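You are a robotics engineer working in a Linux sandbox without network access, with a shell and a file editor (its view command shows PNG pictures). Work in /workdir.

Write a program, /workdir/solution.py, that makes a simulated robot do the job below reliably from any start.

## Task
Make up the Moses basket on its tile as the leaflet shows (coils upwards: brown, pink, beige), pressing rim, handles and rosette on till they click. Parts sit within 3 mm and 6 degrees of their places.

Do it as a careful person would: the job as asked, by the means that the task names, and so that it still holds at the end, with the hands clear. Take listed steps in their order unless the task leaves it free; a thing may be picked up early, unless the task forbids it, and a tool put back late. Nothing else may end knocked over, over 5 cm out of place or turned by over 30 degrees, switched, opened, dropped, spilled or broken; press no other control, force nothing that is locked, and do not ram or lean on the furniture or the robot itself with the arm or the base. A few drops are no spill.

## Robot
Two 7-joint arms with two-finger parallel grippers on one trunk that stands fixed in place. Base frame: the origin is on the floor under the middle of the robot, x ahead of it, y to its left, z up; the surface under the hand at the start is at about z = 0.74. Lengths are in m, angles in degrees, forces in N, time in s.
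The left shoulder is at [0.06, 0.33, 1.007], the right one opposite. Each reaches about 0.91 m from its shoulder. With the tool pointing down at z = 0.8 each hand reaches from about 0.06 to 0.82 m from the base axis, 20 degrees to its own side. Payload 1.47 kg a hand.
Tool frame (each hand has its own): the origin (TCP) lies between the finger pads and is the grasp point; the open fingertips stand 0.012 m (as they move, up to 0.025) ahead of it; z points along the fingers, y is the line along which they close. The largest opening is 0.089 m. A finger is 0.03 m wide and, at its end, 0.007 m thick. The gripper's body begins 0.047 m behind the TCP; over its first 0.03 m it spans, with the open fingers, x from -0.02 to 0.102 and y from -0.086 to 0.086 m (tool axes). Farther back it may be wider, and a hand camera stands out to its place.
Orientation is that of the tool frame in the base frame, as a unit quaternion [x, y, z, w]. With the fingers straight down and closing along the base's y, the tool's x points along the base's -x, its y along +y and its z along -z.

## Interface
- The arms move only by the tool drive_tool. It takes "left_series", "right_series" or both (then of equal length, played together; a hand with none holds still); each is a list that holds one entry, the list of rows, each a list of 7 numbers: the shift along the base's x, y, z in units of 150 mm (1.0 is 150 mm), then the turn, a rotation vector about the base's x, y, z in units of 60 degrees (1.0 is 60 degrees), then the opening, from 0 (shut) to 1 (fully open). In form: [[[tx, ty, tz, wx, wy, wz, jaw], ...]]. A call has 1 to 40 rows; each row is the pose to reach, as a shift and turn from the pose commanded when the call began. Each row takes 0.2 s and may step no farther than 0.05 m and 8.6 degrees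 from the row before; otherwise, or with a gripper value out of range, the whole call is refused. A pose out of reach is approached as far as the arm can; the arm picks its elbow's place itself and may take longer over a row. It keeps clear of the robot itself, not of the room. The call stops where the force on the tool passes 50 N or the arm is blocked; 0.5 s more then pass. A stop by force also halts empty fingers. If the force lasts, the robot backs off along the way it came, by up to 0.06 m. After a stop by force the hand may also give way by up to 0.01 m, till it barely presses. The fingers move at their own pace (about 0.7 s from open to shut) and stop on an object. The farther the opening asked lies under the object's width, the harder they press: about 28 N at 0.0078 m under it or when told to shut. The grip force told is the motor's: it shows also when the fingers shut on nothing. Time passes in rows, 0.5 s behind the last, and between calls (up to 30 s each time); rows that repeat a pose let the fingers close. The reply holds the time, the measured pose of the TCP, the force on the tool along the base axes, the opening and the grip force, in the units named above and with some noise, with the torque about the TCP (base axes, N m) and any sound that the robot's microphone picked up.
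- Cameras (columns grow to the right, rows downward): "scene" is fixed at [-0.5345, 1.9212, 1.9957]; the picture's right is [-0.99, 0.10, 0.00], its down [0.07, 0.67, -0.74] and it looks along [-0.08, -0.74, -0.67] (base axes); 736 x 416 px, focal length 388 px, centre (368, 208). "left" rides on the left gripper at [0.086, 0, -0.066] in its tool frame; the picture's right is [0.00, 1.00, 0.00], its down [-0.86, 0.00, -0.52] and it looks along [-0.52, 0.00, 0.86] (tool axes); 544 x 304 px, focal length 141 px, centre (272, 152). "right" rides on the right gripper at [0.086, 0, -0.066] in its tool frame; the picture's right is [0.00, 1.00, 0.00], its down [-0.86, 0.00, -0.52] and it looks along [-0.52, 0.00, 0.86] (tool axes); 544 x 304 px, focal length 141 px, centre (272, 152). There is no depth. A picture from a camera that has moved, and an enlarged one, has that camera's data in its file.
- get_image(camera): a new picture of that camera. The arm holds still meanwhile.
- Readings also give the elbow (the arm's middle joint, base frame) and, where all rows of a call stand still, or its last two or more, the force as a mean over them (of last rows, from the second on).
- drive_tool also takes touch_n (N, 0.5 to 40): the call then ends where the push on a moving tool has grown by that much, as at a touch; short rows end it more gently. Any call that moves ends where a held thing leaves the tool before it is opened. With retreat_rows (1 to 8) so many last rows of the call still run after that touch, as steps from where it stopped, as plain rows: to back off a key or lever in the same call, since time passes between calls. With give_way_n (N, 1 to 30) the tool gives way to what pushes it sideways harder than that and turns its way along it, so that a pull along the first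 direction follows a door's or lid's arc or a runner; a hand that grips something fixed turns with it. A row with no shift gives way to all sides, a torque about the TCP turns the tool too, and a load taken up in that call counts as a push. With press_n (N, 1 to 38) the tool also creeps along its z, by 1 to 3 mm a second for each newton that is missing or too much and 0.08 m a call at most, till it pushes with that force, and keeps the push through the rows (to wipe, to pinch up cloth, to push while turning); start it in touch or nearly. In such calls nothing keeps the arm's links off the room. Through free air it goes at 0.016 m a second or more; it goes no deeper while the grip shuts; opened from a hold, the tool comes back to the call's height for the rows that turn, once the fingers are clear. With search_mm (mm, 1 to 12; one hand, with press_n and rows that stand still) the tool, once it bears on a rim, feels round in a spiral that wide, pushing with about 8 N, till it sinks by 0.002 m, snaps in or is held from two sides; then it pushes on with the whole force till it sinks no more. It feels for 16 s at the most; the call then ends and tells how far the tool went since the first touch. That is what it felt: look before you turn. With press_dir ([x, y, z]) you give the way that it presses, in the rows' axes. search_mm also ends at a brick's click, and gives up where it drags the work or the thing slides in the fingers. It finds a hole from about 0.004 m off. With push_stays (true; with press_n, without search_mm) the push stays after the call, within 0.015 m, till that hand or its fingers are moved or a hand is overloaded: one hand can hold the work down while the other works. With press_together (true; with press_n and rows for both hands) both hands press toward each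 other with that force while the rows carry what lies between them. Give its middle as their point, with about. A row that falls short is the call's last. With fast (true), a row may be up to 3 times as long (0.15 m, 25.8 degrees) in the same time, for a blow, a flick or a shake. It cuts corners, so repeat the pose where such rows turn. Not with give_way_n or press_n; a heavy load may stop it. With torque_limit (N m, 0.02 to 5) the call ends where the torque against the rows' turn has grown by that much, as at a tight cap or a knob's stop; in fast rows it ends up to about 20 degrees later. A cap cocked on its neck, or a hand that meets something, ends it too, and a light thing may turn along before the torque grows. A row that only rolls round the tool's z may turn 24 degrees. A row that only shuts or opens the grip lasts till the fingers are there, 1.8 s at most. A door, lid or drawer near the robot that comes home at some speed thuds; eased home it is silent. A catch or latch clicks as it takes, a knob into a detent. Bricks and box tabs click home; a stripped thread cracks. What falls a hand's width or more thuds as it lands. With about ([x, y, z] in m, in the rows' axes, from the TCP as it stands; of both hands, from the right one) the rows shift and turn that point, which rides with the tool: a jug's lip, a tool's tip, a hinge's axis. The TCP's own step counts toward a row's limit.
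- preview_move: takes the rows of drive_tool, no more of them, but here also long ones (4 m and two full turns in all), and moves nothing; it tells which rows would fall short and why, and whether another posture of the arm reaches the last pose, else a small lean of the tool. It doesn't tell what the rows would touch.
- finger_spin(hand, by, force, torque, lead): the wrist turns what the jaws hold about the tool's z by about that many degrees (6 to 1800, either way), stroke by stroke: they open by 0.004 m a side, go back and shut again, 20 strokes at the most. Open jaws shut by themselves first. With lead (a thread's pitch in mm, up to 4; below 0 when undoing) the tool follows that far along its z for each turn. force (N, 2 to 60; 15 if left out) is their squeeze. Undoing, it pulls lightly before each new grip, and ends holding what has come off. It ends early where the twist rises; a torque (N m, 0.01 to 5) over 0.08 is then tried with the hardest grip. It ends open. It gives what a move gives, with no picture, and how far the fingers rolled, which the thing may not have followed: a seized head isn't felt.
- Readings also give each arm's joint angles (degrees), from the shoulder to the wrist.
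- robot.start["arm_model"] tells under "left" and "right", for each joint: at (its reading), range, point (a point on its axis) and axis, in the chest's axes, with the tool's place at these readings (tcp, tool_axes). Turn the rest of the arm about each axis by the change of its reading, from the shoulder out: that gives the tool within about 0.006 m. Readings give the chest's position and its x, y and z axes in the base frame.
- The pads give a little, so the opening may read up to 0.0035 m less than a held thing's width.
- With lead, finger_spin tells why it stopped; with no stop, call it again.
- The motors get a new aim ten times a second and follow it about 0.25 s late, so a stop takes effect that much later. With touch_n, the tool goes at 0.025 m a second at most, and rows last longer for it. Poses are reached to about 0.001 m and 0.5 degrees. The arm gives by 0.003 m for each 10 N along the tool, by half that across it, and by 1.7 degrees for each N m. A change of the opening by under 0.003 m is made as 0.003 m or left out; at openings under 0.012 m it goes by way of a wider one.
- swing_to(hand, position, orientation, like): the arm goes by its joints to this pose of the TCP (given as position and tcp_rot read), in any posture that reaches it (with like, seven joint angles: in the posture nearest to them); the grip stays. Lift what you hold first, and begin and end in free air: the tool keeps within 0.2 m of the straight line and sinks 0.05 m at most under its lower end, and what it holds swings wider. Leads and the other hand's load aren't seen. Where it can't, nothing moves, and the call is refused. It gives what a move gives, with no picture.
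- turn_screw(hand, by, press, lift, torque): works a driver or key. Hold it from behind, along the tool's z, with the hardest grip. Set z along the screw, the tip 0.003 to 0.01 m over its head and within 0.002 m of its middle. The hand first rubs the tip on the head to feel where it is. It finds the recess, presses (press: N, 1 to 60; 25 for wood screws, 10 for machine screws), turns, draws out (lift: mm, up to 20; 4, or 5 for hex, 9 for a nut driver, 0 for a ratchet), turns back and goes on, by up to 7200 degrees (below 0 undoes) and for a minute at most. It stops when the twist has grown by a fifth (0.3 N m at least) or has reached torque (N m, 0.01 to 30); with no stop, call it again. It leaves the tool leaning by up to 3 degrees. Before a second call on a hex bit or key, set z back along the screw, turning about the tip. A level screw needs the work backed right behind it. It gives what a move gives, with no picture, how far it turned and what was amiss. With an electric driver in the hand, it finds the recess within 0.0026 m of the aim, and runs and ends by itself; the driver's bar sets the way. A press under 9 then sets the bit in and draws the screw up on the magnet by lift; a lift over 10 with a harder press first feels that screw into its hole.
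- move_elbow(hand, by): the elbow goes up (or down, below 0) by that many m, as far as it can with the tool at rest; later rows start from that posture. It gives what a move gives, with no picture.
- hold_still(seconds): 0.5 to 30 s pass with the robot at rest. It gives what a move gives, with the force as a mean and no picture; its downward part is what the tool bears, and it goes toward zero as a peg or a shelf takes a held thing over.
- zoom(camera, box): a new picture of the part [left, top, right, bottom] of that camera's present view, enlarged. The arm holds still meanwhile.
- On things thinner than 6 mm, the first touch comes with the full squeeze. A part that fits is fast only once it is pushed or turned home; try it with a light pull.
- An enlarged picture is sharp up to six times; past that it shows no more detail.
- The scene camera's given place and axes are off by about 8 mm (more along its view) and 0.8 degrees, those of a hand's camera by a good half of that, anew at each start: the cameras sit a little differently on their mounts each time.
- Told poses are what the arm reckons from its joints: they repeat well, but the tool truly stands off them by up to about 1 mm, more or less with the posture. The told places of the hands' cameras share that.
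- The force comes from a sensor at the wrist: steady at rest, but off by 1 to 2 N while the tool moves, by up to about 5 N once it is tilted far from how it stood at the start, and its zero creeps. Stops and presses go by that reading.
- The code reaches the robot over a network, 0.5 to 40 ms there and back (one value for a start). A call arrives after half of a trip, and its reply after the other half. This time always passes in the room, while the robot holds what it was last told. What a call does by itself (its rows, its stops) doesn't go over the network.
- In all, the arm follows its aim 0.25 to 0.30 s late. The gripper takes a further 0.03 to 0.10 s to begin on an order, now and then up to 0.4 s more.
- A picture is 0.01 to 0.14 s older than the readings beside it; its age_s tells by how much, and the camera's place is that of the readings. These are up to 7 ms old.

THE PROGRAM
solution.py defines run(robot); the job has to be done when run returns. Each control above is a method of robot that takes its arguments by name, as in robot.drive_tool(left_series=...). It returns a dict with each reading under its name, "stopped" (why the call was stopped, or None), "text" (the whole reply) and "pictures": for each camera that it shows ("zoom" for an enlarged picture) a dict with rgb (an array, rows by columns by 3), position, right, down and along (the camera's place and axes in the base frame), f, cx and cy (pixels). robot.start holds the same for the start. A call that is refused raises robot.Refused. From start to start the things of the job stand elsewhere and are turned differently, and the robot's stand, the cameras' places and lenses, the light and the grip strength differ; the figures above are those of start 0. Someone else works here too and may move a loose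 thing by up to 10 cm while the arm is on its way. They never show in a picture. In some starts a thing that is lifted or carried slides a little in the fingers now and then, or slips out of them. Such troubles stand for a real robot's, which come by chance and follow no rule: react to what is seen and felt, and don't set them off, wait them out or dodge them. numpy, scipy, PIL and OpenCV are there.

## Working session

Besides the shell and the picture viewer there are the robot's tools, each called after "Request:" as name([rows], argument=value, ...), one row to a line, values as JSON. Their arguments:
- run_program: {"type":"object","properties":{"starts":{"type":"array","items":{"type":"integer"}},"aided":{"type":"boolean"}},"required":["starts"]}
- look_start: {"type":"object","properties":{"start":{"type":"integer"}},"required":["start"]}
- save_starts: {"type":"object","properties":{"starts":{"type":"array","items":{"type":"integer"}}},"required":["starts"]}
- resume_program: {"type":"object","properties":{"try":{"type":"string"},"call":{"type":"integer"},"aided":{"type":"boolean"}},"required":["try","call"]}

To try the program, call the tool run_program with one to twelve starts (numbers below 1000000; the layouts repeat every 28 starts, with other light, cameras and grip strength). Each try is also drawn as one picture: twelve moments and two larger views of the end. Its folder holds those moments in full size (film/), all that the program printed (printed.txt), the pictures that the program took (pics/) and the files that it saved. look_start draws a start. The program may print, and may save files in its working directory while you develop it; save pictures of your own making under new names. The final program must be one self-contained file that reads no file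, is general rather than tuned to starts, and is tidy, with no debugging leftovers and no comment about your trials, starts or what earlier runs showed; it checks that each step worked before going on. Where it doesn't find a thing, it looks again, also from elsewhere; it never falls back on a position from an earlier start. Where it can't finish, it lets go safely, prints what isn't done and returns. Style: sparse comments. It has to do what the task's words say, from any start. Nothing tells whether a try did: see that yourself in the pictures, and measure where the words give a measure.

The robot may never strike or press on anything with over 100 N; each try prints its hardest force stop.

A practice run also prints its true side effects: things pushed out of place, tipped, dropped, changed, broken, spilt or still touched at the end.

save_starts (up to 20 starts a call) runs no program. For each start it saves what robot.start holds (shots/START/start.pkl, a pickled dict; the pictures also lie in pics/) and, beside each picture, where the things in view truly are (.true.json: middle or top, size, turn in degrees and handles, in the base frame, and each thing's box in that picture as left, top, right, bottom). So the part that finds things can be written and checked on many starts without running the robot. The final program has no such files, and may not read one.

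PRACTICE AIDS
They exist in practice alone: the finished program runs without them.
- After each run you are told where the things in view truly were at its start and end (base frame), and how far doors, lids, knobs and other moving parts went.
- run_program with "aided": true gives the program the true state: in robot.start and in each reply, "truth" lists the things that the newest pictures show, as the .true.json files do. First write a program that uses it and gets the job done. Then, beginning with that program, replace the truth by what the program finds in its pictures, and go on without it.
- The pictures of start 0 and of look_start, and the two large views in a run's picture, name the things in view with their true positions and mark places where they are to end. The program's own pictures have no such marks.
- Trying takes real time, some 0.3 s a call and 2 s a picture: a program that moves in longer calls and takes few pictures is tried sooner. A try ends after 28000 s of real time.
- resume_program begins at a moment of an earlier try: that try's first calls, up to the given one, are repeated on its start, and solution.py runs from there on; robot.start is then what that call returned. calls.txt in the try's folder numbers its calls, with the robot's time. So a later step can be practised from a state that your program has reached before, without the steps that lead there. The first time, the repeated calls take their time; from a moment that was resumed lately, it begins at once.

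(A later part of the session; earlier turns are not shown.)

```bash
cd /workdir && cat src/e_parts.py src/f_hand.py
```

```text
# ---------------------------------------------------------------- the kit, as on the leaflet

class Part:
    """seat: its place on the tile (x points to the foot end); period: the turn that leaves it alike;
    lying: how it lies when loose; entry: how far above its seat it meets the pins or the lining."""

    def __init__(self, name, shape, colour, seat, period=180, lying=np.eye(4), click=False):
        self.name, self.shape, self.colour, self.period, self.click = name, shape, colour, period, click
        self.seat = shift(*np.array(seat) * MM)
        self.lying = lying
        self.bedding = name in ('mattress', 'quilt', 'pillow')
        self.coil = name.endswith('coil')
        guide = 5.0 if shape is LINING else LINING_TOP if seat[2] < RIM_TOP else PIN_TOP
        self.entry = (guide - seat[2]) * MM
        self.pose, self.lost, self.placed, self.clicked = None, True, False, False

    def alike(self, pose):
        return [pose @ turn('z', yaw) for yaw in range(0, 360, self.period)]

    def nearest(self, pose, to):
        return min(self.alike(pose), key=lambda T: gap(T, to)[1])

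    def middle(self, pose=None):
        return apply(self.pose if pose is None else pose, self.shape.middle)

    def askew(self, pose):
        """By how many degrees a pose is tipped from the way the part lies."""
        return min(tilt_of(T @ inv(self.lying)) for T in self.alike(pose)[:2])


LINING_TOP, RIM_TOP, PIN_TOP = 39.5, 39.6, 45.6
RIM_PINS = [(x, side * y) for x, y in ((-27.0, 23.4), (-10.0, 26.05), (10.0, 26.05)) for side in (1, -1)]
RIM_PINS.append((49.3, 0.0))

TILE = Shape(slab(75, 55, 10, 'marble'), *[pin((x, 0), 0, 2.0, 5.0, 1.2, 1.5, 'brass') for x in (-22, 22)])
BOARD = Shape(slab(390, 160, 9, 'green'), *[pin((x, -110), 0) for x in (-300, -280, 280, 300)])
LINING = Shape(oval([(0, 0, 0), (46.4, 24.3, 0), (47.4, 25.3, 1), (47.4, 25.3, 4.5), (46.4, 24.3, 5.5),
                     (44, 22, 5.5), (44, 22, 21), (44, 22, 37), (42.6, 20.6, 39.3), (41.2, 19.2, 39.3),
                     (41, 19, 21), (41, 19, 5), (0, 0, 5)], 'brown', 2.4))
RIM = Shape(ring(53.07, 29.66, 44.8, 22.8, 7.2, 2.4, 0.3, 'brown'), *[pin(at, 7.2) for at in RIM_PINS])
HOOD = Shape(bead((0, 23.35)), bead((0, -23.35)), canopy(23.64, 9.06, 23.12, 24.57, 0.87, -12.31, 2.07))
HANDLE = Shape(bead((10, 0)), bead((-10, 0)), arch(9.85, 9.0, 14.63, 25.78, 1.79))
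ROSETTE = Shape(turned([(0, 0), (6, 0), (6, 6), (6.1, 9), (4, 10.2), (2, 11.3), (0, 11.5)], 'blue'))


def coil(a, b, colour):
    return Shape(ring(a, b, 44.8, 22.8, 8.1, 2.4, 0.3, colour))


def kit():
    return [
        Part('lining', LINING, 'brown', (0, 0, 0)),
        Part('brown coil', coil(48.87, 26.81, 'brown'), 'brown', (0, 0, 4.9)),
        Part('pink coil', coil(50.2, 27.72, 'pink'), 'pink', (0, 0, 13.9)),
        Part('beige coil', coil(51.36, 28.53, 'beige'), 'beige', (0, 0, 22.9)),
        Part('rim', RIM, 'brown', (0, 0, 32.4), 360, click=True),
        Part('mattress', Shape(cushion(40, 18, 18.6, 2.44, 2.2, 'white')), 'white', (0, 0, 5)),
        Part('quilt', Shape(cushion(22.85, 16.38, 8.7, 3.68, 2, 'gingham')), 'gingham', (9.3, 0, 23.6)),
        Part('pillow', Shape(cushion(7.92, 12.3, 10, 3.9, 2.5, 'white')), 'white', (-26.7, 0, 23.6)),
        Part('hood', HOOD, 'ribbed', (-27, 0, RIM_TOP), 360, turn('y', -4.5)),
        Part('first handle', HANDLE, 'twine', (0, 26.05, RIM_TOP), 180, turn('x', 98), True),
        Part('second handle', HANDLE, 'twine', (0, -26.05, RIM_TOP), 180, turn('x', 98), True),
        Part('rosette', ROSETTE, 'blue', (49.3, 0, RIM_TOP), 30, click=True)]


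class Bench:
    """The table, the board and the tile that the parts lie on."""

    def __init__(self, board, tile=None):
        self.board, self.tile = board, tile
        self.table = board[2, 3] + BOARD.low[2]

    def slabs(self):
        return [(shape, pose) for shape, pose in ((BOARD, self.board), (TILE, self.tile)) if pose is not None]

    def height(self, points, grow=0.0):
        z = np.full(points.shape[:-1], self.table)
        for shape, pose in self.slabs():
            z[(np.abs(apply(inv(pose), points)[..., :2]) < shape.high[:2] + grow).all(-1)] = pose[2, 3]
        return z

    def edges(self, grow):
        """Points along the upper edges of the board and the tile."""
        s = np.linspace(0, 1, 200)[:, None, None]
        rounds = [apply(pose, shape.points[2:16:4] + grow * np.sign(shape.points[2:16:4]))
                  for shape, pose in self.slabs()]
        return np.vstack([(c + s * (np.roll(c, 1, 0) - c)).reshape(-1, 3) for c in rounds])

    def sunk(self, part, pose):
        points = apply(pose, part.shape.points)
        return (self.height(points, -3 * MM) - points[:, 2]).max()

    def pins(self):
        return np.vstack([apply(pose, shape.points[16:]) for shape, pose in self.slabs()])

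    def before_leaflet(self, points):
        """How far points are in front of the leaflet, which leans back behind the board."""
        local = apply(inv(self.board), points)
        return BOARD.high[1] + 0.012 + 0.6 * np.maximum(local[..., 2], 0) - local[..., 1]

    def holds(self, xy):
        """Which places are on or near the board, where parts may lie."""
        local = apply(inv(self.board), np.c_[xy, np.zeros(len(xy))])
        return (np.abs(local[:, 0]) < BOARD.high[0] + 0.15) & (np.abs(local[:, 1] + 0.12) < BOARD.high[1] + 0.12)

    def rest(self, part, xy, yaw, lying=None):
        """How a part lies with its middle there: flat, or leaning on an edge."""
        T = turn('z', yaw) @ (part.lying if lying is None else lying) @ shift(*-part.shape.middle)
        points, at = apply(T, part.shape.points[::1 + len(part.shape.points) // 300]), np.r_[xy, 0.0]
        leans = np.eye(3)[None]
        if np.ptp(self.height(points + at)) > 0:
            ways = np.radians(yaw_of(self.board) + np.arange(0, 360, 22.5))
            axes = np.c_[np.cos(ways), np.sin(ways), 0 * ways]
            leans = Rotation.from_rotvec(np.outer(np.radians(np.arange(0, 42, 2.0)), axes).reshape(-1, 3)).as_matrix()
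        points = points @ leans.transpose(0, 2, 1) + at
        heights = (self.height(points) - points[..., 2]).max(1)
        best = np.argmin(heights)
        pose = shift(*xy, heights[best])
        pose[:3, :3] = leans[best]
        return pose @ T

    def settle(self, part, pose):
        """The pose nearest to this one in which the part lies flat, or None if it could not lie flat there."""
        pose = min(part.alike(pose), key=lambda T: tilt_of(T @ inv(part.lying)))
        flat = self.rest(part, part.middle(pose)[:2], yaw_of(pose @ inv(part.lying)))
        distance, angle = gap(flat @ shift(*part.shape.middle), pose @ shift(*part.shape.middle))
        return flat if tilt_of(flat @ inv(part.lying)) < 0.1 and distance < 0.004 and angle < 10 else None


# ---------------------------------------------------------------- finding parts by colour and silhouette

UNSEEN = (0.25, 0.4)


def ramp(values, low, high):
    return np.clip((values - low) / (high - low), 0, 1)


def evidence(picture, colour):
    """How much each pixel looks like a colour, and how little like the ground round such a part."""
    shade = tone(cv2.GaussianBlur(picture.rgb, (0, 0), 1.0), 1.0) - picture.cast
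    light, red, blue = np.moveaxis(shade, -1, 0)
    pink = ramp(red + 0.55 * blue, 0.07, 0.15)
    green = ramp(-red, 0.02, 0.11)
    warmth = red - blue + 0.3 * (np.log(140) - light)
    warm = ramp(warmth, 0.22, 0.38) * (1 - pink) * (1 - green)
    like = {'green': green * ramp(-blue, 0.03, 0.09),
            'blue': ramp(blue - red, 0.04, 0.14) * ramp(blue, -0.08, -0.02),
            'pink': ramp(red + 0.55 * blue, 0.1, 0.3),
            'gingham': pink,
            'ribbed': np.minimum(pink + 0.8 * warm, 1),
            'white': (1 - green) * (1 - pink) * (1 - ramp(warmth, 0.3, 0.45)),
            'beige': warm * (1 - 0.5 * ramp(warmth, 0.6, 0.8)),
            'brown': warm * ramp(warmth, 0.25, 0.6),
            'twine': warm}[colour]
    both = np.stack([like, 1 - green if colour == 'white' else like], -1)
    return np.where(picture.finger_mask()[..., None], UNSEEN, both).astype(np.float32)


def tinted(picture, part, bench):
    """For a white part: the picture with the tile and the table painted green, but for what stands out on them.

    The mattress stands out by its stripes, the pillow by being lighter than what is round it.
    """
    if part.colour != 'white':
        return picture
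    eye = picture.camera[:3, 3]
    pixels = np.moveaxis(np.indices(picture.size[::-1])[::-1], 0, -1)
    rays = np.dstack([(pixels - picture.centre) / picture.f, np.ones(pixels.shape[:2])]) @ picture.camera[:3, :3].T
    off_board = False
    for _, slab_ in bench.slabs():
        ranges = (eye[2] - slab_[2, 3]) / np.maximum(-rays[..., 2:], 0.1)
        off_board |= np.abs(bench.height(eye + ranges * rays) - bench.board[2, 3]) > MM
    scale = picture.f * MM / np.median(ranges)
    pale = evidence(picture, 'white')[..., 0]
    core = cv2.erode((pale > 0.8).astype(np.float32), np.ones((3, 3)))
    light = tone(cv2.GaussianBlur(picture.rgb, (0, 0), 0.5 * scale), 1.0)[..., 0]

    def mean(values, mm):
        return cv2.GaussianBlur(values * core, (0, 0), mm * scale) / (cv2.GaussianBlur(core, (0, 0), mm * scale) + 1e-3)

    if part.name == 'pillow':
        cue = ramp(mean(light, 1.0) - mean(light, 10), 0.03, 0.1)
    else:
        cue = ramp(np.sqrt(mean((light - mean(light, 1.7)) ** 2, 2.2)), 0.04, 0.06)
    share = (off_board * pale * (1 - cue))[..., None]
    green = np.exp(np.log(100) + np.array([-0.19 + picture.cast[1], 0, -0.17 + picture.cast[2]])) - 8
    picture = copy.copy(picture)
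    picture.rgb = (picture.rgb * (1 - share) + green * share).astype(np.float32)
    return picture


def on_plane(picture, points, z):
    """Where the rays to some points meet a level plane."""
    eye = picture.camera[:3, 3]
    return eye[:2] + (points[:, :2] - eye[:2]) * (eye[2] - z) / (eye[2] - points[:, 2:])


def plan_view(picture, image, centre, half, z, cell):
    """Evidence as maps of a level plane, indexed [x, y], and the place of their first cell."""
    x, y = (c + cell * np.arange(-int(h / cell), int(h / cell) + 1) for c, h in zip(centre, half))
    uv = picture.project(np.stack(np.broadcast_arrays(x[:, None], y[None], z), -1))
    maps = np.where(picture.inside(uv)[..., None], picture.sample(uv, image), UNSEEN)
    return maps.astype(np.float32), np.array([x[0], y[0]])


def stencil(xy, cell):
    """Weights for a silhouette and, negative, for a band round it, and the place of their first cell."""
    corner = xy.min(0) - 6 * cell
    cells = np.round((xy - corner) / cell).astype(int)
    inside = np.zeros(cells.max(0) + 7, np.uint8)
    inside[cells[:, 0], cells[:, 1]] = 1
    away = cv2.distanceTransform(1 - inside, cv2.DIST_L2, 3) * cell
    band = (away > 1.1 * MM) & (away < 5 * MM)
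    return np.stack([inside / inside.sum(), band / -band.sum()], -1).astype(np.float32), corner


def spot(part, picture, bench, count=3):
    """The likeliest poses of a part in a picture, as (score, pose), best first."""
    image, shape = evidence(picture, part.colour), part.shape
    z = bench.board[2, 3] + np.ptp(apply(part.lying, shape.points)[:, 2]) / 2
    low, high = picture.ground(z)
    cell = (2 if shape.radius > 0.03 else 1.5) * MM
    maps, corner = plan_view(picture, image, (low + high) / 2, (high - low) / 2 + shape.radius + 0.015, z, cell)
    yaws = np.arange(0, {HANDLE: 360, RIM: 180, ROSETTE: 1}.get(shape, part.period), 15)
    best = np.zeros(maps.shape[:2], np.float32)
    for yaw in yaws:
        weights, start = stencil(apply(turn('z', yaw) @ part.lying, shape.cloud - shape.middle)[:, :2], cell)
        scores = cv2.matchTemplate(maps, weights, cv2.TM_CCORR)
        i, j = np.round(-start / cell).astype(int)
        window = best[i:i + scores.shape[0], j:j + scores.shape[1]]
        np.maximum(window, scores, out=window)
    peaks = np.argwhere((best == ndimage.maximum_filter(best, int(0.8 * shape.radius / cell))) & (best > 0.2))
    peaks = corner + cell * peaks[np.argsort(-best[peaks[:, 0], peaks[:, 1]])]
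    found = []
    for xy in peaks[bench.holds(peaks)][:count]:
        maps, first = plan_view(picture, image, xy, (shape.radius + 0.07,) * 2, z, MM)

        def slide(xy, yaw, reach):
            weights, start = stencil(on_plane(picture, apply(bench.rest(part, xy, yaw), shape.cloud), z), MM)
            low = np.round((start - first) / MM).astype(int) - reach
            high = low + weights.shape[:2] + 2 * reach
            if min(low) < 0 or (high > maps.shape[:2]).any():
                return 0.0, xy, yaw
            scores = cv2.matchTemplate(maps[low[0]:high[0], low[1]:high[1]], weights, cv2.TM_CCORR)
            _, score, _, at = cv2.minMaxLoc(scores)
            return score, xy + first + (low + at[::-1]) * MM - start, yaw

        score, at, yaw = max((slide(xy, yaw, 14) for yaw in yaws), key=lambda r: r[0])
        for step in (6, 2):
            score, at, yaw = max((slide(at, yaw + d, 5) for d in (0, -step, step)), key=lambda r: r[0])
        found.append((score, bench.rest(part, at, yaw)))
    return sorted(found, key=lambda r: -r[0])


def rim_way(rim, pictures):
    """The rim's pose, or that turned about, by which has light where the pins at its two ends should be."""
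    def light(pose):
        tips = apply(pose, [(x * MM, y * MM, 0.0117) for x, y in RIM_PINS if abs(x) > 20])
        return sum(np.log(p.sample(p.project(tips)[None], cv2.blur(p.rgb, (3, 3))) + 8).sum() for p in pictures)

    return max((rim, rim @ turn('z', 180)), key=light)


def footprint(shape, pose):
    return cv2.convexHull((apply(pose, shape.points)[:, :2] / MM).astype(np.float32))


def overlap(one, two):
    return cv2.intersectConvexConvex(one, two)[0] > 0.25 * min(cv2.contourArea(one), cv2.contourArea(two))


def sort_out(parts, pictures, bench, taken):
    """Gives each part the pose that explains the pictures best, no two on the same spot."""
    seen, choices = {}, [(0.0, [], list(taken))]
    for part in parts:
        if part.shape not in seen:
            found = sorted((r for p in pictures for r in spot(part, p, bench)), key=lambda r: -r[0])
            seen[part.shape] = [(score, T, footprint(part.shape, T)) for score, T in found[:10] if score > 0.3]
        grown = [(total, poses + [None], spots) for total, poses, spots in choices]
        grown += [(total + score, poses + [T], spots + [area])
                  for total, poses, spots in choices for score, T, area in seen[part.shape]
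                  if not any(overlap(area, other) for other in spots)]
        choices = sorted(grown, key=lambda c: -c[0])[:150]
    return choices[0][1]


def known_scene(picture, bodies):
    """Which of some bodies each pixel shows (-1: none), and about how far away."""
    to_camera = inv(picture.camera)
    faces = [apply(to_camera @ pose, shape.points)[shape.quads] for shape, pose in bodies] + [np.ones((1, 4, 3))]
    owner = np.repeat(np.r_[:len(bodies), -1], [len(f) for f in faces])
    faces = np.vstack(faces)
    depths = faces[:, :, 2].mean(1)
    ids = paint(picture.size, picture.pixels(faces[:-1]), depths[:-1], np.arange(len(faces) - 1))
    return owner[ids], depths[ids].astype(np.float32)


def traces(part, picture, bodies, points):
    """How much a picture speaks for (up to 1) or against (down to -1) a part being at some points."""
    like = evidence(picture, part.colour)[..., 0]
    owner, depth = known_scene(picture, bodies)
    votes, grow = 2 * like - 1, np.ones((7, 7), np.uint8)
    for i in range(len(bodies)):
        if (owner == i).any() and like[owner == i].mean() > 0.25:
            mask = cv2.dilate((owner == i).astype(np.uint8), grow) > 0
            votes[mask] = np.minimum(votes[mask], 0)
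    votes[picture.finger_mask() > 0] = 0
    local = apply(inv(picture.camera), points)
    uv = picture.pixels(local)
    votes, depth = np.moveaxis(picture.sample(uv, np.stack([votes, depth], -1)), -1, 0)
    return votes * (picture.inside(uv) & (local[..., 2] < depth + 0.004))


def guesses(part, pictures, bench, bodies, near, count=6):
    """Poses of a part, however it may have fallen, that best suit its colour in several pictures."""
    cell, shape, rng = 2 * MM, part.shape, np.random.default_rng(0)
    half = 0.09 + shape.radius
    corner = np.r_[near[:2] - half, bench.table - cell]
    size = np.array([int(2 * half / cell)] * 2 + [55])
    grid = corner + cell * np.indices(size, np.float32).reshape(3, -1, size[2]).transpose(1, 2, 0)
    volume = np.mean([traces(part, p, bodies, grid) for p in pictures], 0)
    volume[grid[..., 2] < bench.height(grid[:, :1]) - MM] = -1
    volume = volume.reshape(size)
    points = shape.cloud[rng.choice(len(shape.cloud), 90, replace=False)] - shape.middle
    seeds = np.argwhere(volume > 0.5 * volume.max())
    if volume.max() < 0.2:
        return []

    def scores(turns, middles):
        cells = np.round((points @ turns.as_matrix().transpose(0, 2, 1) + middles[:, None] - corner) / cell)
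        return volume[tuple(np.clip(cells.astype(int), 0, size - 1).transpose(2, 0, 1))].mean(1)

    def tumbled(n, spread):
        return Rotation.from_rotvec(rng.normal(size=(n, 3)) * spread)

    n = 60000
    turns = (tumbled(n, rng.choice([0.05, 0.3, 2.0], (n, 1))) * tumbled(n, (0, 0, 9))
             * Rotation.from_matrix(part.lying[:3, :3]))
    middles = corner + cell * rng.choice(seeds, n) - turns.apply(rng.choice(points, n))
    best = np.argsort(-scores(turns, middles))[:150]
    turns, middles = turns[best], middles[best]
    for step in 5 * MM * 0.85 ** np.arange(12):
        parents = np.repeat(np.arange(150), 30)
        own = np.tile(np.arange(30) > 0, 150)[:, None] * step
        turns = tumbled(len(parents), own / shape.radius) * turns[parents]
        middles = middles[parents] + rng.normal(size=(len(parents), 3)) * own * 0.6
        marks = scores(turns, middles).reshape(150, 30)
        best = 30 * np.arange(150) + marks.argmax(1)
        turns, middles, marks = turns[best], middles[best], marks.max(1)
    found = []
    for i in np.argsort(-marks):
        pose = twist(np.r_[middles[i], turns[i].as_rotvec()])
        if (part.bedding or part.coil) and pose[2, 2] < 0:
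            pose = pose @ turn('x', 180)
        pose = pose @ shift(*-shape.middle)
        distinct = (gap(part.nearest(pose, T), T) for T in found)
        if marks[i] > 0 and all(distance > 0.005 or angle > 20 for distance, angle in distinct):
            found.append(pose)
    return found[:count]


def find_board(pictures, z):
    """The pose of the green board, its y axis pointing away from the robot."""
    cell, green = 3 * MM, 0.0
    for picture in pictures:
        maps, corner = plan_view(picture, evidence(picture, 'green'), (0.6, 0.0), (0.4, 0.8), z, cell)
        green = np.maximum(green, maps[..., 0])
    labels, count = ndimage.label(ndimage.binary_opening(green > 0.6, iterations=2))
    if count:
        cells = np.argwhere(labels == 1 + np.argmax(np.bincount(labels.ravel())[1:]))
        centre, size, angle = cv2.minAreaRect(cells.astype(np.float32))
        if np.allclose(np.sort(size)[::-1] * cell, 2 * BOARD.high[:2], atol=0.04):
            return level(*(corner + cell * np.array(centre)), z, wrap(angle + 90 * (size[0] > size[1]), 180) - 90)
    return None


def calibrate(pictures, tile, z_slack):
    """Finds how a camera sits on its mount, and the tile's pose, from views of the tile."""
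    slack = np.r_[[6 * MM] * 3, np.radians([0.7] * 3), 0.02, 0.02, z_slack, np.radians([0.03, 0.03, 5])]

    def place(v):
        for picture in pictures:
            picture.camera = picture.told @ twist(v[:6] * slack[:6])
        return tile @ twist(v[6:] * slack[6:])

    v, quality = np.zeros(12), 0.0
    for reach in (14, 8, 4, 2, 1.2, 0.8, 0.8):
        only = ('marble', 'brass') if reach < 3 else ('marble',)
        matches = [match(TILE, place(v), p, reach * MM, only=only) for p in pictures]
        v, quality = adjust(v, place, [m for m in matches if m], reach, 2.0)
    return twist(v[:6] * slack[:6]), place(v), quality


# ---------------------------------------------------------------- one arm

GIVE = 0.7 * MM


def between(A, B, step=0.045, spin=0.0):
    """Poses from A to B in steps that a row allows, turning by spin degrees about the vertical on the way."""
    rest = rotvec(turn('z', -spin) @ B @ inv(A))
    way = B[:3, 3] - A[:3, 3]
    count = max(1, int(np.ceil(max(np.linalg.norm(way) / step,
                                   (abs(spin) + np.degrees(np.linalg.norm(rest))) / 8.0))))
    poses = []
    for s in np.arange(1, count + 1) / count:
        T = turn('z', s * spin) @ twist(np.r_[0, 0, 0, s * rest]) @ A
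        T[:3, 3] = A[:3, 3] + s * way
        poses.append(T)
    return poses


def camera_view(point, yaw, pitch, distance, aside=0.0):
    """Tool pose whose camera sees a point from this distance, aside degrees towards the fingers."""
    tool = down(yaw, pitch)
    ray = tool @ MOUNT @ turn('x', -aside)
    return shift(*(np.asarray(point) - ray[:3, 3] - distance * ray[:3, 2])) @ tool


class Hand:
    """aim is the pose last commanded, pose the one last read; load is a held part and its pose in the tool.

    fix is how the camera is off its mount, bias how this arm's reckoning is off the other's.
    """

    def __init__(self, robot, side):
        self.robot, self.side = robot, side
        self.outward = 1 if side == 'left' else -1
        self.chain = Chain(robot.start['arm_model'][side], np.array(robot.start['chest position']))
        self.home = shift(0.3, 0.035 + 0.415 * self.outward, 1.08) @ down(180)
        self.fix, self.bias, self.cast = np.eye(4), np.zeros(3), np.zeros(3)
        self.asked, self.snapped = WIDEST, False
        self.load = self.grip = self.first_hold = None
        self.read(robot.start)
        self.aim = self.pose

    def read(self, reply):
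        self.pose = shift(*(reply[self.side + '_position'] + self.bias))
        self.pose[:3, :3] = Rotation.from_quat(reply[self.side + '_tcp_rot']).as_matrix()
        self.opening = reply[self.side + '_opening']
        self.squeeze = reply[self.side + '_grasp_force']
        self.force = np.array(reply[self.side + '_contact_force'])
        self.joints = np.radians(reply[self.side + '_joint angles'])
        self.snapped |= any(word in reply.get('text', '') for word in ('snap', 'click'))
        self.reply = reply

    def reaches(self, *poses):
        return all(T[1, 3] * self.outward > 0.1 - 0.55 * T[0, 3] and self.chain.solve(T) is not None
                   for T in poses)

    def drive(self, poses, settle=2, **options):
        """Plays poses as rows; tells whether the hand got to the last one."""
        poses = list(poses) + list(poses[-1:]) * settle
        while poses:
            rows = []
            for T in poses[:40]:
                way, spin = T[:3, 3] - self.aim[:3, 3], np.degrees(rotvec(T @ inv(self.aim)))
                if np.linalg.norm(spin) > 165:
                    break
                rows.append([*(way / 0.15).tolist(), *(spin / 60).tolist(), float(self.asked / WIDEST)])
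            self.read(self.robot.drive_tool(**{self.side + '_series': [rows]}, **options))
            self.aim, poses = poses[len(rows) - 1], poses[len(rows):]
            distance, angle = gap(self.aim, self.pose)
            if (self.reply['stopped'] or 'out of reach' in self.reply['text'] or angle > 5
                    or distance > 0.015 + GIVE * np.linalg.norm(self.force)):
                self.aim = self.pose
                return False
        return True

    def line(self, target, step=0.045, **options):
        return self.drive(between(self.aim, target, step), **options)

    def creep(self, target, step=0.002):
        """Goes down to a pose, taking up on the way what the arm stands off sideways; gives that share."""
        self.line(lifted(target, 0.003), step)
        self.line(shift(*(target - self.pose)[:2, 3] * 0.7) @ target, step)
        return shift(*(self.aim - target)[:2, 3])

    def press(self):
        """Pushes straight down from a touch till something snaps. The arm bends outwards, which is taken up."""
        start, touch = self.aim, self.pose
        outwards = (start[:3, 3] - self.chain.shoulder) * (1, 1, 0)
        slant = UP + 0.33 * outwards / np.linalg.norm(outwards)
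        for _ in range(20):
            step = 0.25 * MM * self.force * (1, 1, 0) - 2 * MM * slant
            if self.snapped or not self.line(shift(*step) @ self.aim, MM, settle=3) or self.force[2] > 41:
                break
            slid = self.pose[:3, 3] - touch[:3, 3]
            if np.linalg.norm(slid[:2]) > 0.003 or slid[2] < -0.008:
                break
        self.line(at_height(start, self.pose[2, 3]), 0.004, settle=3)

    def rest(self, seconds=0.5):
        self.read(self.robot.hold_still(seconds=seconds))

    def spin_to(self, target):
        """The turn about the vertical that takes the wrist to a pose without meeting its end stop."""
        q = self.chain.solve(target, margin=3.0)
        if q is None:
            return None
        bearing = [np.arctan2(*(T[:3, 3] - self.chain.shoulder)[1::-1]) for T in (self.aim, target)]
        needed = np.degrees(bearing[1] - bearing[0] - self.chain.roll_sense * (q[6] - self.joints[6]))
        R = target @ inv(self.aim)
        return needed + wrap(np.degrees(np.arctan2(R[1, 0] - R[0, 1], R[0, 0] + R[1, 1])) - needed)

    def swing(self, target):
        """Goes by the joints into the elbow-up posture; for use in free air."""
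        q = self.chain.solve(target, margin=3.0)
        if q is None:
            return False
        try:
            self.read(self.robot.swing_to(
                hand=self.side, position=(target[:3, 3] - self.bias).tolist(), like=np.degrees(q).tolist(),
                orientation=Rotation.from_matrix(target[:3, :3]).as_quat().tolist()))
        except self.robot.Refused:
            return False
        arrived = gap(target, self.pose)[0] < 0.003 and not self.reply['stopped']
        self.aim = target if arrived else self.pose
        return arrived

    def jaws(self, opening):
        self.asked = float(np.clip(opening, 0.0, WIDEST))
        self.drive([self.aim], settle=1)

    def look(self, point, span):
        """An enlarged picture that shows about span m round a point."""
        local = apply(inv(self.pose @ MOUNT @ self.fix), point)
        whole = self.robot.start['pictures'][self.side]
        size = np.array(whole['rgb'].shape[1::-1])
        half = size / 2 / np.clip(size[1] * local[2] / (whole['f'] * span), 1.0, 6.0)
        middle = np.array([whole['cx'], whole['cy']]) + whole['f'] * local[:2] / max(local[2], 0.01)
        middle = np.clip(middle, half, size - half)
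        reply = self.robot.zoom(camera=self.side, box=np.r_[middle - half, middle + half].tolist())
        picture = Picture(reply['pictures']['zoom'], self.fix, self.bias, self.opening, self.cast)
        self.cast = picture.cast
        return picture
```

```bash
cd /workdir && cat src/g_grips.py src/h_plan.py x_trace.py
```

```text
# ---------------------------------------------------------------- grips

class Grip:
    """The tool's pose in a part's frame, the part's width there and the opening to come in with.

    Built in a frame, in mm: the pads meet at x and their lowest corner is at the height tips.
    """

    def __init__(self, x, tips, width, pitch=0.0, spare=12.0, frame=turn('z', 180)):
        self.width, self.wide, self.pitch = width * MM, min((width + spare) * MM, WIDEST), pitch
        slope, depth = np.tan(np.radians(abs(pitch))) + 1e-9, max(-tips, 3.0)
        ahead = (min(30 / np.hypot(1, slope), (depth - 1.2 * np.hypot(1, slope)) / slope) - depth * slope) / 2
        side = 1 if pitch >= 0 else -1
        self.tool = (frame @ shift((x - side * ahead) * MM, 0, tips * MM) @ down(0, pitch)
                     @ shift(-side * 0.015, 0, -fingertip(self.width)))


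def fitting_grips(part):
    """Upright grips, the camera at the foot end, that leave the fingers clear of the basket."""
    shape = part.shape
    width, top = 2 * shape.high[1] / MM, shape.high[2] / MM
    if shape is ROSETTE:
        return [Grip(0, 2.0, 12)]
    if shape is HANDLE:
        return [Grip(0, 10.8, 3.6, spare=10)]
    if shape is HOOD:
        return [Grip(2, 1.9, width)]
    if shape is LINING:
        return [Grip(0, 18.0, 44, spare=16)]
    if part.bedding:
        return [Grip(0, top - 6.0, width)]
    return [Grip(0, 1.5, width), Grip(0, 3.0, width, spare=7)]


PASSING_GRIP = Grip(-7, -3.0, 28.2, spare=8, frame=turn('y', -90) @ turn('x', 90))


def pinches(part):
    """Where else a part can be pinched, the surest places first: (point, closing direction, width) in mm."""
    shape = part.shape
    length, width, top = 2 * shape.high[0] / MM, 2 * shape.high[1] / MM, shape.high[2] / MM
    along, across = np.eye(3)[:2]
    if shape is HANDLE:
        return [[((0, 0, 4.5), along, 28.2)], [((0, 0, 20), across, 3.6)]]
    if shape is ROSETTE:
        ways = [turn('z', yaw)[:3, 0] for yaw in range(0, 180, 10)]
        steepness = [abs(part.pose[2, :3] @ way) for way in ways]
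        return [[((0, 0, 5.5), way, 12) for way, steep in zip(ways, steepness) if steep < min(steepness) + 0.1]]
    if shape is HOOD:
        return [[((0, 0, 4.5), across, width)],
                [((0, side * 23.35, 4.5), turn('z', -side * yaw)[:3, 0], 8.2) for side in (1, -1) for yaw in (30, 50)]]
    if part.bedding:
        return [[((0, 0, top / 2), across, width)], [((0, 0, top / 2), along, length)]]
    a, b, z, width = (42.5, 20.5, 33, 44) if shape is LINING else (
        (length / 2 + 44.8) / 2, (width / 2 + 22.8) / 2, 4.0, width)
    wall = []
    for t in np.radians(np.arange(0, 360, 30)):
        c, s = np.cos(t), np.sin(t)
        r = (abs(c) ** 2.4 + abs(s) ** 2.4) ** (-1 / 2.4)
        normal = np.array([np.sign(c) * abs(c) ** 1.4 / a, np.sign(s) * abs(s) ** 1.4 / b, 0])
        wall.append(((a * r * c, b * r * s, z), normal / np.linalg.norm(normal), width / 2 - 19))
    return [[((0, 0, z), across, width)], wall]


def loose_grips(part):
    """Any grip that will do to move a part from where it lies, the simplest first."""
    depths = {LINING: (9.0,), HANDLE: (3.6,), HOOD: (3.4, 2.6), ROSETTE: (4.6, 3.0)}.get(
        part.shape, (5.5, 3.5, 2.0) if part.bedding else (3.0, 1.5))
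    for group, aside in itertools.product(pinches(part), (0, 7, -7, 11, -11)):
        for pitch in (0, -12, 12, -22, 22, -32, 30, -42, -55)[:3 if aside else None]:
            for (point, closing, width), flip in itertools.product(group, (1, -1)):
                y = flip * part.pose[:3, :3] @ closing
                if abs(y[2]) < 0.55:
                    x = np.cross(y, UP) / np.linalg.norm(y[:2])
                    frame = shift(*apply(part.pose, np.array(point) * MM))
                    frame[:3, :3] = np.c_[x, y, np.cross(x, y)]
                    for depth, spare in itertools.product(depths, (4.0,) if width == 8.2 else (12.0, 6.0)):
                        yield Grip(aside, -depth, width, pitch, spare, inv(part.pose) @ frame)


def righting(part, held):
    """How far a held part is still tipped at the tool's best pitch, and that pitch."""
    return min((part.askew(down(0, pitch) @ held), pitch) for pitch in range(-55, 31, 5))


def fingers_at(point, yaw, pitch=0.0):
    """Tool pose with the shut fingertips at a point: their middle, or if they lean their lower edge."""
    return shift(*point) @ down(yaw, pitch) @ shift(-0.015 * np.sign(pitch), 0, -fingertip(0))


# ---------------------------------------------------------------- what is where, and what is free

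def touches(tool, boxes, points):
    local = apply(inv(tool), points)
    local = local[(np.abs(local) < 0.12).all(1)]
    return any(((local > low) & (local < high)).all(1).any() for low, high in boxes)


def corners_of(tool, boxes):
    return apply(tool, np.vstack([box_corners(*box) for box in boxes]))


class Scene:
    """The parts and the bench as last seen, and the moves that they leave room for."""

    def __init__(self, hands):
        self.hands, self.parts = hands, kit()
        self.bench, self.failed = None, []

    def bodies(self, but=None):
        """Shapes and poses of the parts that lie about or are built in."""
        held = [hand.load[0] for hand in self.hands if hand.load]
        return [(p.shape, p.pose) for p in self.parts if p.pose is not None and p is not but and p not in held]

    def built(self):
        return [(part.shape, part.pose) for part in self.parts if part.placed]

    def things(self, but=None):
        return np.vstack([apply(pose, shape.cloud[::7]) for shape, pose in self.bodies(but)] + [self.bench.pins()])

    def clearance(self, tool, opening):
        """How high the gripper is above the bench."""
        corners = corners_of(tool, gripper_boxes(opening, opening))
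        return (corners[:, 2] - self.bench.height(corners)).min()

    def fits(self, tool, shut, wide, things, room=3 * MM, under=0.4 * MM):
        """Whether the gripper has room there, beside things and above the bench."""
        boxes, grow = gripper_boxes(shut, wide, under, True), min(room, 2.5 * MM)
        corners = corners_of(tool, boxes)
        return ((corners[:, 2] > self.bench.height(corners, grow)).all()
                and self.bench.before_leaflet(corners).min() > 6 * MM
                and not touches(tool, boxes, self.bench.edges(grow))
                and not touches(tool, gripper_boxes(shut, wide, room, True), things))

    def view_above(self, hand, tool):
        return next((lifted(tool, rise) for rise in (0.09, 0.06, 0.04) if hand.reaches(lifted(tool, rise))), None)

    def can_grip(self, hand, tool, grip, things, room=3 * MM, under=0.4 * MM):
        return (not any(gap(tool, T)[0] < 0.003 and gap(tool, T)[1] < 8 for T in self.failed)
                and self.fits(tool, grip.width, grip.wide, things, room, under)
                and hand.reaches(tool) and self.view_above(hand, tool) is not None)

    def seat(self, part):
        """Where a part goes; one that has yet to click stands a little proud."""
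        lining = self.parts[0]
        seat = (lining.pose if lining.placed and part is not lining else self.bench.tile) @ part.seat
        return lifted(seat, 1.3 * MM) if part.click and not part.clicked else seat

    def off_seat(self, part, pose=None):
        """A part's pose relative to its seat, about its middle."""
        seat, middle = self.seat(part), shift(*part.shape.middle)
        return inv(seat @ middle) @ part.nearest(part.pose if pose is None else pose, seat) @ middle

    def fitters(self, part):
        tool = self.seat(part) @ fitting_grips(part)[0].tool
        return [hand for hand in self.hands if hand.reaches(tool, lifted(tool, 0.07))]

    def takers(self, part):
        """Hands and grips that lead to the seat, a handle's by way of the other hand."""
        fitters = self.fitters(part)
        ways = [(hand, grip) for hand in fitters for grip in fitting_grips(part)]
        if part.shape is HANDLE:
            ways += [(hand, PASSING_GRIP) for hand in self.hands[::-1] if set(fitters) - {hand}]
        return ways

    def direct(self, part, pose, takers, things, room=3 * MM):
        """A hand, a pose of the part and a grip with which it can be taken from there and fitted."""
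        for (hand, grip), T in itertools.product(takers, part.alike(pose)):
            tool = T @ grip.tool
            if tool[2, 2] < -0.75 and self.can_grip(hand, tool, grip, things, room):
                return hand, T, grip
        return None

    def free_spots(self, part, near, things):
        """Flat places with room round them, as (x, y), the handiest first."""
        reach = part.shape.radius + 0.025
        xy = np.mgrid[0.36:0.74:0.02, -0.44:0.45:0.02].reshape(2, -1).T
        ring_ = reach * np.exp(1j * np.linspace(0, 2 * np.pi, 24))[:, None].view(float)
        ground = self.bench.height(np.pad(xy[:, None] + ring_, ((0, 0), (0, 0), (0, 1))))
        on_board = np.abs(ground - self.bench.board[2, 3]).max(1) < MM
        on_table = np.abs(ground - self.bench.table).max(1) < MM
        good = (on_board | on_table) & self.bench.holds(xy) & (cKDTree(things[:, :2]).query(xy)[0] > reach)
        pale = part.colour in ('white', 'beige')
        cost = (np.linalg.norm(xy - near, axis=1) + 0.7 * np.linalg.norm(xy - self.bench.tile[:2, 3], axis=1)
                + (0.6 if pale else 0.1) * on_table)
        return xy[good][np.argsort(cost[good])]

    def better_place(self, hand, part, held, grip, things, anywhere=False):
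        """Where a hand can lay down a part, held like that, so that it can be fitted from there."""
        takers = self.takers(part)
        stances = [T for lying in (part.lying, np.eye(4))[:1 + (part.shape is HANDLE)] for T in part.alike(lying)]
        stances = [T for T in stances if (T @ inv(held))[2, 2] < -0.5][:1]
        if not stances or (stances[0] @ inv(held))[2, 0] < -0.56:
            return None
        spots = self.free_spots(part, hand.pose[:2, 3] if hand.load else part.pose[:2, 3], things)
        for xy in spots[np.linalg.norm(spots - hand.chain.shoulder[:2], axis=1) < 0.8][:150]:
            if not (anywhere or any(np.linalg.norm(xy - h.chain.shoulder[:2]) < 0.68 for h, _ in takers)):
                continue
            now = hand.pose if hand.load else part.pose @ inv(held)
            poses = [self.bench.rest(part, xy, yaw, stances[0]) for yaw in range(0, 360, 30)]
            for T in sorted(poses, key=lambda T: gap(T @ inv(held), now)[1]):
                tool = T @ inv(held)
                if (hand.reaches(tool, lifted(tool, 0.06))
                        and self.fits(tool, grip.width, grip.width + 0.008, things, under=-2 * MM)
                        and (anywhere or all(self.direct(part, level(*xy + off, 0, yaw) @ shift(*-xy) @ T, takers, things)
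                                             for off, yaw in ((0.008, 15), (-0.008, -15), (0, 0))))):
                    return T
        return None

    def plan(self, part):
        """How to take a part: hand, the part's pose, grip, and whether it can be fitted in that grip."""
        things, takers, own = self.things(part), self.takers(part), apply(part.pose, part.shape.cloud[::3])
        hands = sorted(self.hands, key=lambda hand: np.linalg.norm(part.pose[:3, 3] - hand.chain.shoulder))

        def possible(grips, room):
            for grip, hand in itertools.product(grips, hands):
                tool = part.pose @ grip.tool
                if (self.can_grip(hand, tool, grip, things, room)
                        and not touches(tool, gripper_boxes(grip.wide, grip.wide, 0.7 * MM), own)):
                    yield hand, grip

        grips = list(loose_grips(part))
        for room in (3 * MM, 1.5 * MM, 0.3 * MM)[:2 if part.shape is HANDLE else 3]:
            way = self.direct(part, part.pose, takers, things, room)
            if way:
                return *way, True
            for hand, grip in possible(grips, room):
                if self.better_place(hand, part, inv(grip.tool), grip, things) is not None:
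                    return hand, part.pose, grip, False
        grips.sort(key=lambda grip: round(righting(part, inv(grip.tool))[0] / 10))
        return next(((hand, part.pose, grip, False) for hand, grip in possible(grips, 1.5 * MM)), None)

    def stroke(self, starts, motion, things, room=MM):
        """A hand and the first of some poses from which its shut fingers can make a motion."""
        for tool, hand in itertools.product(starts, self.hands):
            path = [tool] + between(tool, motion @ tool, 0.005)
            if (all(self.fits(T, 0, 0, things, room) for T in path)
                    and hand.reaches(tool, path[-1], lifted(tool, 0.06))):
                return hand, tool
        return None

    def plan_push(self, part):
        """How to push a part that cannot be gripped to where it has more room: hand, tool pose and motion."""
        things, points, middle = self.things(part), apply(part.pose, part.shape.cloud[::5]), part.middle()
        near, around = cKDTree(things), cKDTree(np.vstack([things, self.bench.edges(0)])[:, :2])
        least, ways = min(near.query(points)[0].min(), 3 * MM) - 0.5 * MM, []
        for yaw, length in itertools.product(range(0, 360, 15), (0.03, 0.015)):
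            way = length * turn('z', yaw)[:3, 0]
            path = np.vstack([points + share * way for share in np.linspace(0.1, 1, 8)])
            if (self.bench.height(path) < path[:, 2] + 2 * MM).all() and near.query(path)[0].min() > least:
                ways.append((min(around.query((points + way)[:, :2])[0].min(), 0.02) - 0.2 * way[0], yaw, length))
        for _, yaw, length in sorted(ways, reverse=True):
            ahead, side = turn('z', yaw)[:3, :2].T
            behind = middle + ahead * (((points - middle) @ ahead).min() - 0.015)
            behind[2] = max(points[:, 2].min(), self.bench.height(points).min()) + MM
            starts = [fingers_at(behind + aside * side, yaw + turned_)
                      for aside in (0, 0.007, -0.007) for turned_ in (90, -90)]
            motion = shift(*ahead * (length + 0.006))
            found = self.stroke(starts, motion, things, 2.5 * MM)
            if found:
                return *found, motion
        return None

    def route(self, hand, target):
        """Poses that take a hand up, across and down to a target, no higher than need be."""
        start, things = hand.aim, self.things()
        spin = hand.spin_to(target)
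        if spin is None:
            return None
        middle = (start[:3, 3] + target[:3, 3]) / 2 - hand.chain.shoulder
        via = hand.chain.shoulder + middle * min(1.0, 0.52 / np.linalg.norm(middle[:2]))
        lowest = min(start[2, 3], target[2, 3])
        for rise in (0.0, 0.015, 0.03, 0.05, 0.075, 0.1, 0.14, 0.2):
            A, B = (at_height(T, max(T[2, 3], lowest + rise)) for T in (start, target))
            C, D = (shift(*(np.r_[via[:2], max(A[2, 3], B[2, 3])] - T[:3, 3])) @ T for T in (A, B))
            for turning in (spin, spin - 360 * np.sign(spin)):
                for across in (between(A, B, 0.035, turning),
                               between(A, C, 0.035) + between(C, D, spin=turning) + between(D, B, 0.035)):
                    if self.passable(hand, [A] + across, things):
                        return between(start, A) + across + between(B, target, 0.03)
        return None

    def passable(self, hand, poses, things):
        tree = cKDTree(things) if hand.load else None
        shut, wide = sorted((hand.opening, hand.opening if hand.load else hand.asked))
        for A, B in zip(poses, poses[1:]):
            for T in between(A, B, 0.012):
                if not self.fits(T, shut, wide, things, 5 * MM, 4 * MM):
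                    return False
                if hand.load:
                    points = apply(T @ hand.load[1], hand.load[0].shape.cloud[::9])
                    if ((points[:, 2] - self.bench.height(points)).min() < 4 * MM
                            or tree.query(points, distance_upper_bound=4 * MM)[0].min() < 1):
                        return False
        roll = hand.joints[6]
        for T in poses:
            q = hand.chain.solve(T, margin=2.0)
            if q is None or abs(q[6] - roll) > 2.0:
                return False
            roll = q[6]
        return True




# ======================= debugging wrappers (not part of the final program)
import pickle,time as _time,traceback as _tb
np.set_printoptions(precision=2,suppress=True,linewidth=220)
_S=dict(n=0,k=0,f=None,clock=0,job=None)
def log(*a):
    if _S['f'] is None:_S['f']=open('log.txt','w')
    print(*a,file=_S['f'],flush=True)
def _p(T): return '(%.1f %.1f %.1f y%.1f t%.1f)'%(*T[:3,3]*1000,yaw_of(T),tilt_of(T))
class _Robot:
    def __init__(s,r):s.r=r;s.start=r.start;s.Refused=r.Refused
    def __getattr__(s,name):
        def call(**k):
            try:r=getattr(s.r,name)(**k)
            except s.r.Refused as e:log('   REFUSED',name,e);raise
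            _S['n']+=1;_S['clock']=r.get('clock',_S['clock'])
            if 'truth' in r:_truth(r['truth'])
            if name not in('zoom','swing_to') or r['stopped']:
                side=k.get('hand') or ('left' if 'left_series' in k else 'right' if 'right_series' in k else _S.get('side','right'));_S['side']=side
                extra=[l for l in r['text'].split('\n') if l.strip() and not l.startswith(('left_','right_','chest','clock')) and 'joints allow' not in l]
                log('     #%d %.1fs'%(_S['n'],_S['clock']),name[:5],side[0],len(k.get(side+'_series',[[]])[0]),{a:b for a,b in k.items() if 'series' not in a and a not in('hand','position','orientation','like','seconds')} or '',np.array(r[side+'_position'])*1000,'F',np.array(r[side+'_contact_force']),'op %.1f/%.1f'%(r[side+'_opening']*1000,r[side+'_grasp_force']),'STOP '+r['stopped'][:34]+r['stopped'][34:].replace('the force on the tool changed by as much as was asked; the commanded pose now lies on the row\'s line, as far along as the tool got','TOUCH') if r['stopped'] else '',[e for e in extra if not r['stopped'] or r['stopped'] not in e] or '')
            return r
        return call
_fit=fit
def fit(shape,pose,pictures,slack,*a,**k):
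    T,q=_fit(shape,pose,pictures,slack,*a,**k)
    who=sys._getframe(1).f_code.co_name;D=inv(pose)@T;_S['k']+=1
    log('   fit%03d'%_S['k'],who,_p(T),'d',D[:3,3]*1000,np.degrees(rotvec(D)),'q %.2f'%q)
    if shape is not BOARD:
        p=pictures[-1];im=np.ascontiguousarray(p.rgb[:,:,::-1]).astype('u1');others=a[1] if len(a)>1 else k.get('others',())
        m=match(shape,T,p,.8*MM,others,k.get('only'))
        if m:
            for u,good in zip(p.project(apply(T,m['points'])),(m['weight']>.2)&(np.abs(misfit(m,p.project(apply(T,m['points']))))<.5)):
                x,y=np.round(u).astype(int);im[y,x]=(0,255,255) if good else (0,0,255)
        cv2.putText(im,'%d %s q%.2f'%(_S['k'],who,q),(4,16),0,.5,(255,255,255))
        _S.setdefault('ims',{})[_S['k']]=cv2.imencode('.jpg',im,[1,92])[1]
        _S.setdefault('fits',{})[_S['k']]=dict(who=who,pose=pose,T=T,q=q,name=_S.get('part'),pics=[p.n for p in pictures])
    return T,q
import sys
_N={'lining':'hessian lining','brown coil':'brown twine coil','pink coil':'pink twine coil','beige coil':'beige twine coil','rim':'pinned rim','mattress':'oval mattress','quilt':'gingham quilt','pillow':'tiny pillow','hood':'gingham hood','first handle':'twine handle','second handle':'twine handle','rosette':'ribbon rosette'}
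def _truth(things):
    if isinstance(things,dict):things=things.get('things',[])
    _S['now']=things;last=_S.setdefault('true',{});j=_S['job']
    for t in things:
        k=t['name']
        if k=='twine handle':
            hs=[p for p in j.parts if 'handle' in p.name];at=lambda p:next((h.pose[:3,3] for h in j.hands if h.load and h.load[0] is p),np.full(3,9.) if p.pose is None else p.middle())
            k=min(hs,key=lambda p:np.linalg.norm(at(p)-t['centre'])).name
        v=np.r_[np.array(t['centre'])*1000,t['yaw'],t['tilt']]
        if k in last and np.abs(v-last[k]).max()>1.1 and not any(h.load and k in(_N[h.load[0].name],h.load[0].name) for h in j.hands):log('   TRUE',k,v)
        last[k]=v
def _verdict(j):
    last=_S.get('true',{});t=last.get('small marble tile')
    if t is None:return
    T=level(t[0]*MM,t[1]*MM,.759,t[3]);out=[]
    for p in j.parts:
        v=last.get(p.name,last.get(_N[p.name]))
        if v is not None:
            d=(apply(inv(T),v[:3]*MM)-p.middle(p.seat))*1000;out.append('%s %.0f,%.0f,%.0f y%.0f t%.0f'%(p.name[:6],*d,wrap(v[3]-t[3],p.period if p.period>30 else 1e-9),v[4]))
    log('VERDICT tile',t,'|','; '.join(out))
def _check(j):
    st=dict(rounds=j.rounds,bench=(j.bench.board,j.bench.tile),
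      parts=[{k:v for k,v in p.__dict__.items() if k in('pose','lost','placed','clicked')} for p in j.parts],
      hands=[{k:((v[0].name,v[1]) if k=='load' and v else v.__dict__ if k=='grip' and v else v) for k,v in h.__dict__.items() if k not in('robot','chain','reply','home')} for h in j.hands],
      start={k:v for k,v in _S['start'].items() if k not in('pictures','truth')})
    _S.setdefault('checks',{})[_S['n']]=pickle.dumps(st)
def _restore(robot,st):
    robot.start=_S['start']=dict(st['start'],pictures={s:dict(rgb=np.zeros((304,544,3)),f=140.6,cx=272,cy=152) for s in('left','right')})
    j=Job(robot);j.rounds=st['rounds'];j.bench=Bench(*st['bench'])
    for p,d in zip(j.parts,st['parts']):p.__dict__.update(d)
    by={p.name:p for p in j.parts}
    for h,d in zip(j.hands,st['hands']):
        h.__dict__.update(d)
        if h.load:h.load=by[h.load[0]],h.load[1]
        if d['grip']:h.grip=Grip(0,0,10);h.grip.__dict__.update(d['grip'])
    return j
def _resume(robot):
    import base64
    st=pickle.loads(base64.b64decode(RESUME[1]));_S['n']=RESUME[0];j=_restore(robot,st)
    if 'experiment' in globals():return experiment(j)
    stop=j.parts.index(j.unfinished()[0])+RESUME[2];f=j.unfinished
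    j.unfinished=lambda:[p for p in f() if j.parts.index(p)<stop]
    try:j.work()
    except Trouble as t:print('Not done',t)
    for h in j.hands:j.park(h)
def _wrap(cls,name,show=None):
    f=getattr(cls,name)
    def g(self,*a,**k):
        if name=='step':_S['part']=self.unfinished()[0].name;_check(self);log('== step',_S['part'],'#%d'%_S['n'])
        elif not show:log('  '+name,*[getattr(x,'name',getattr(x,'side','')) for x in a],'#%d'%_S['n'])
        r=f(self,*a,**k)
        if show:show(self,r,*a)
        return r
    setattr(cls,name,g)
for _n in('step','take','lay_down','hand_over','fit_on','true_up','overview','press_home','put_back','find_basket'):_wrap(Job,_n)
_wrap(Job,'plan',lambda s,r,p:log('   plan',p.name,_p(p.pose),r and (r[0].side,'pitch',r[2].pitch,'width %.1f'%(r[2].width*1000),r[3])))
_wrap(Job,'survey',lambda s,r,*a:log('  survey',*['%s %s;'%(p.name,'NONE' if p.pose is None else _p(p.pose)) for p in s.parts if not p.placed],'bias',s.hands[1].bias*1000))
_wrap(Job,'route',lambda s,r,*a:r is None and log('   NO ROUTE',_p(a[0].aim),_p(a[1])))
_wrap(Job,'gauge',lambda s,r,h,*a:h.load and log('   held off by',(h.load[1]@h.grip.tool)[:3,3]*1000,np.degrees(rotvec(h.load[1]@h.grip.tool))))
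_hunt=Job.hunt
def _h(s,part,near):
    n=_S['n'];others=[(p.name,p.pose) for p in s.parts if p.pose is not None and p is not part];log('  hunt',part.name,near*1000,'#%d'%n)
    r=_hunt(s,part,near);log('  HUNT',part.name,r and _p(part.pose),r and part.middle()*1000,'true',_S.get('true',{}).get(part.name,_S.get('true',{}).get(_N[part.name])))
    _S.setdefault('hunts',[]).append(dict(part=part.name,near=near,others=others,placed=[p.name for p in s.parts if p.placed and p is not part],bench=(s.bench.board,s.bench.tile),pics=[k for k in _S['pics'] if k>n],found=r and part.pose,true=_S.get('true',{}).get(part.name,_S.get('true',{}).get(_N[part.name]))))
    return r
Job.hunt=_h
def _keep(s,p,*a):
    p.n=_S['n'];_S.setdefault('pics',{})[p.n]=dict(p.__dict__,rgb=None,side=s.side,truth=_S.get('now'))
_wrap(Hand,'look',_keep)
Job.note=lambda s,*w:log('  NOTE',*w)
_init=Job.__init__
def _i(s,r):_init(s,r);_S['job']=s
Job.__init__=_i
_run=run
def run(robot):
    t=_time.process_time()
    _S['start']=robot.start
    try:(_resume if 'RESUME' in globals() else _run)(_Robot(robot))
    except Exception:log(_tb.format_exc());print(_tb.format_exc()[-600:])
    j=_S['job'];_verdict(j);log('END cpu %.0f'%(_time.process_time()-t),'clock',_S['clock'],'calls',_S['n'])
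    pickle.dump(dict(hunts=_S.get('hunts'),checks=_S.get('checks'),ims=_S.get('ims'),fits=_S.get('fits'),pics=_S.get('pics'),fix={h.side:h.fix for h in j.hands},bench=j.bench and (j.bench.board,j.bench.tile),poses={p.name:p.pose for p in j.parts}),open('dbg.pkl','wb'))
```

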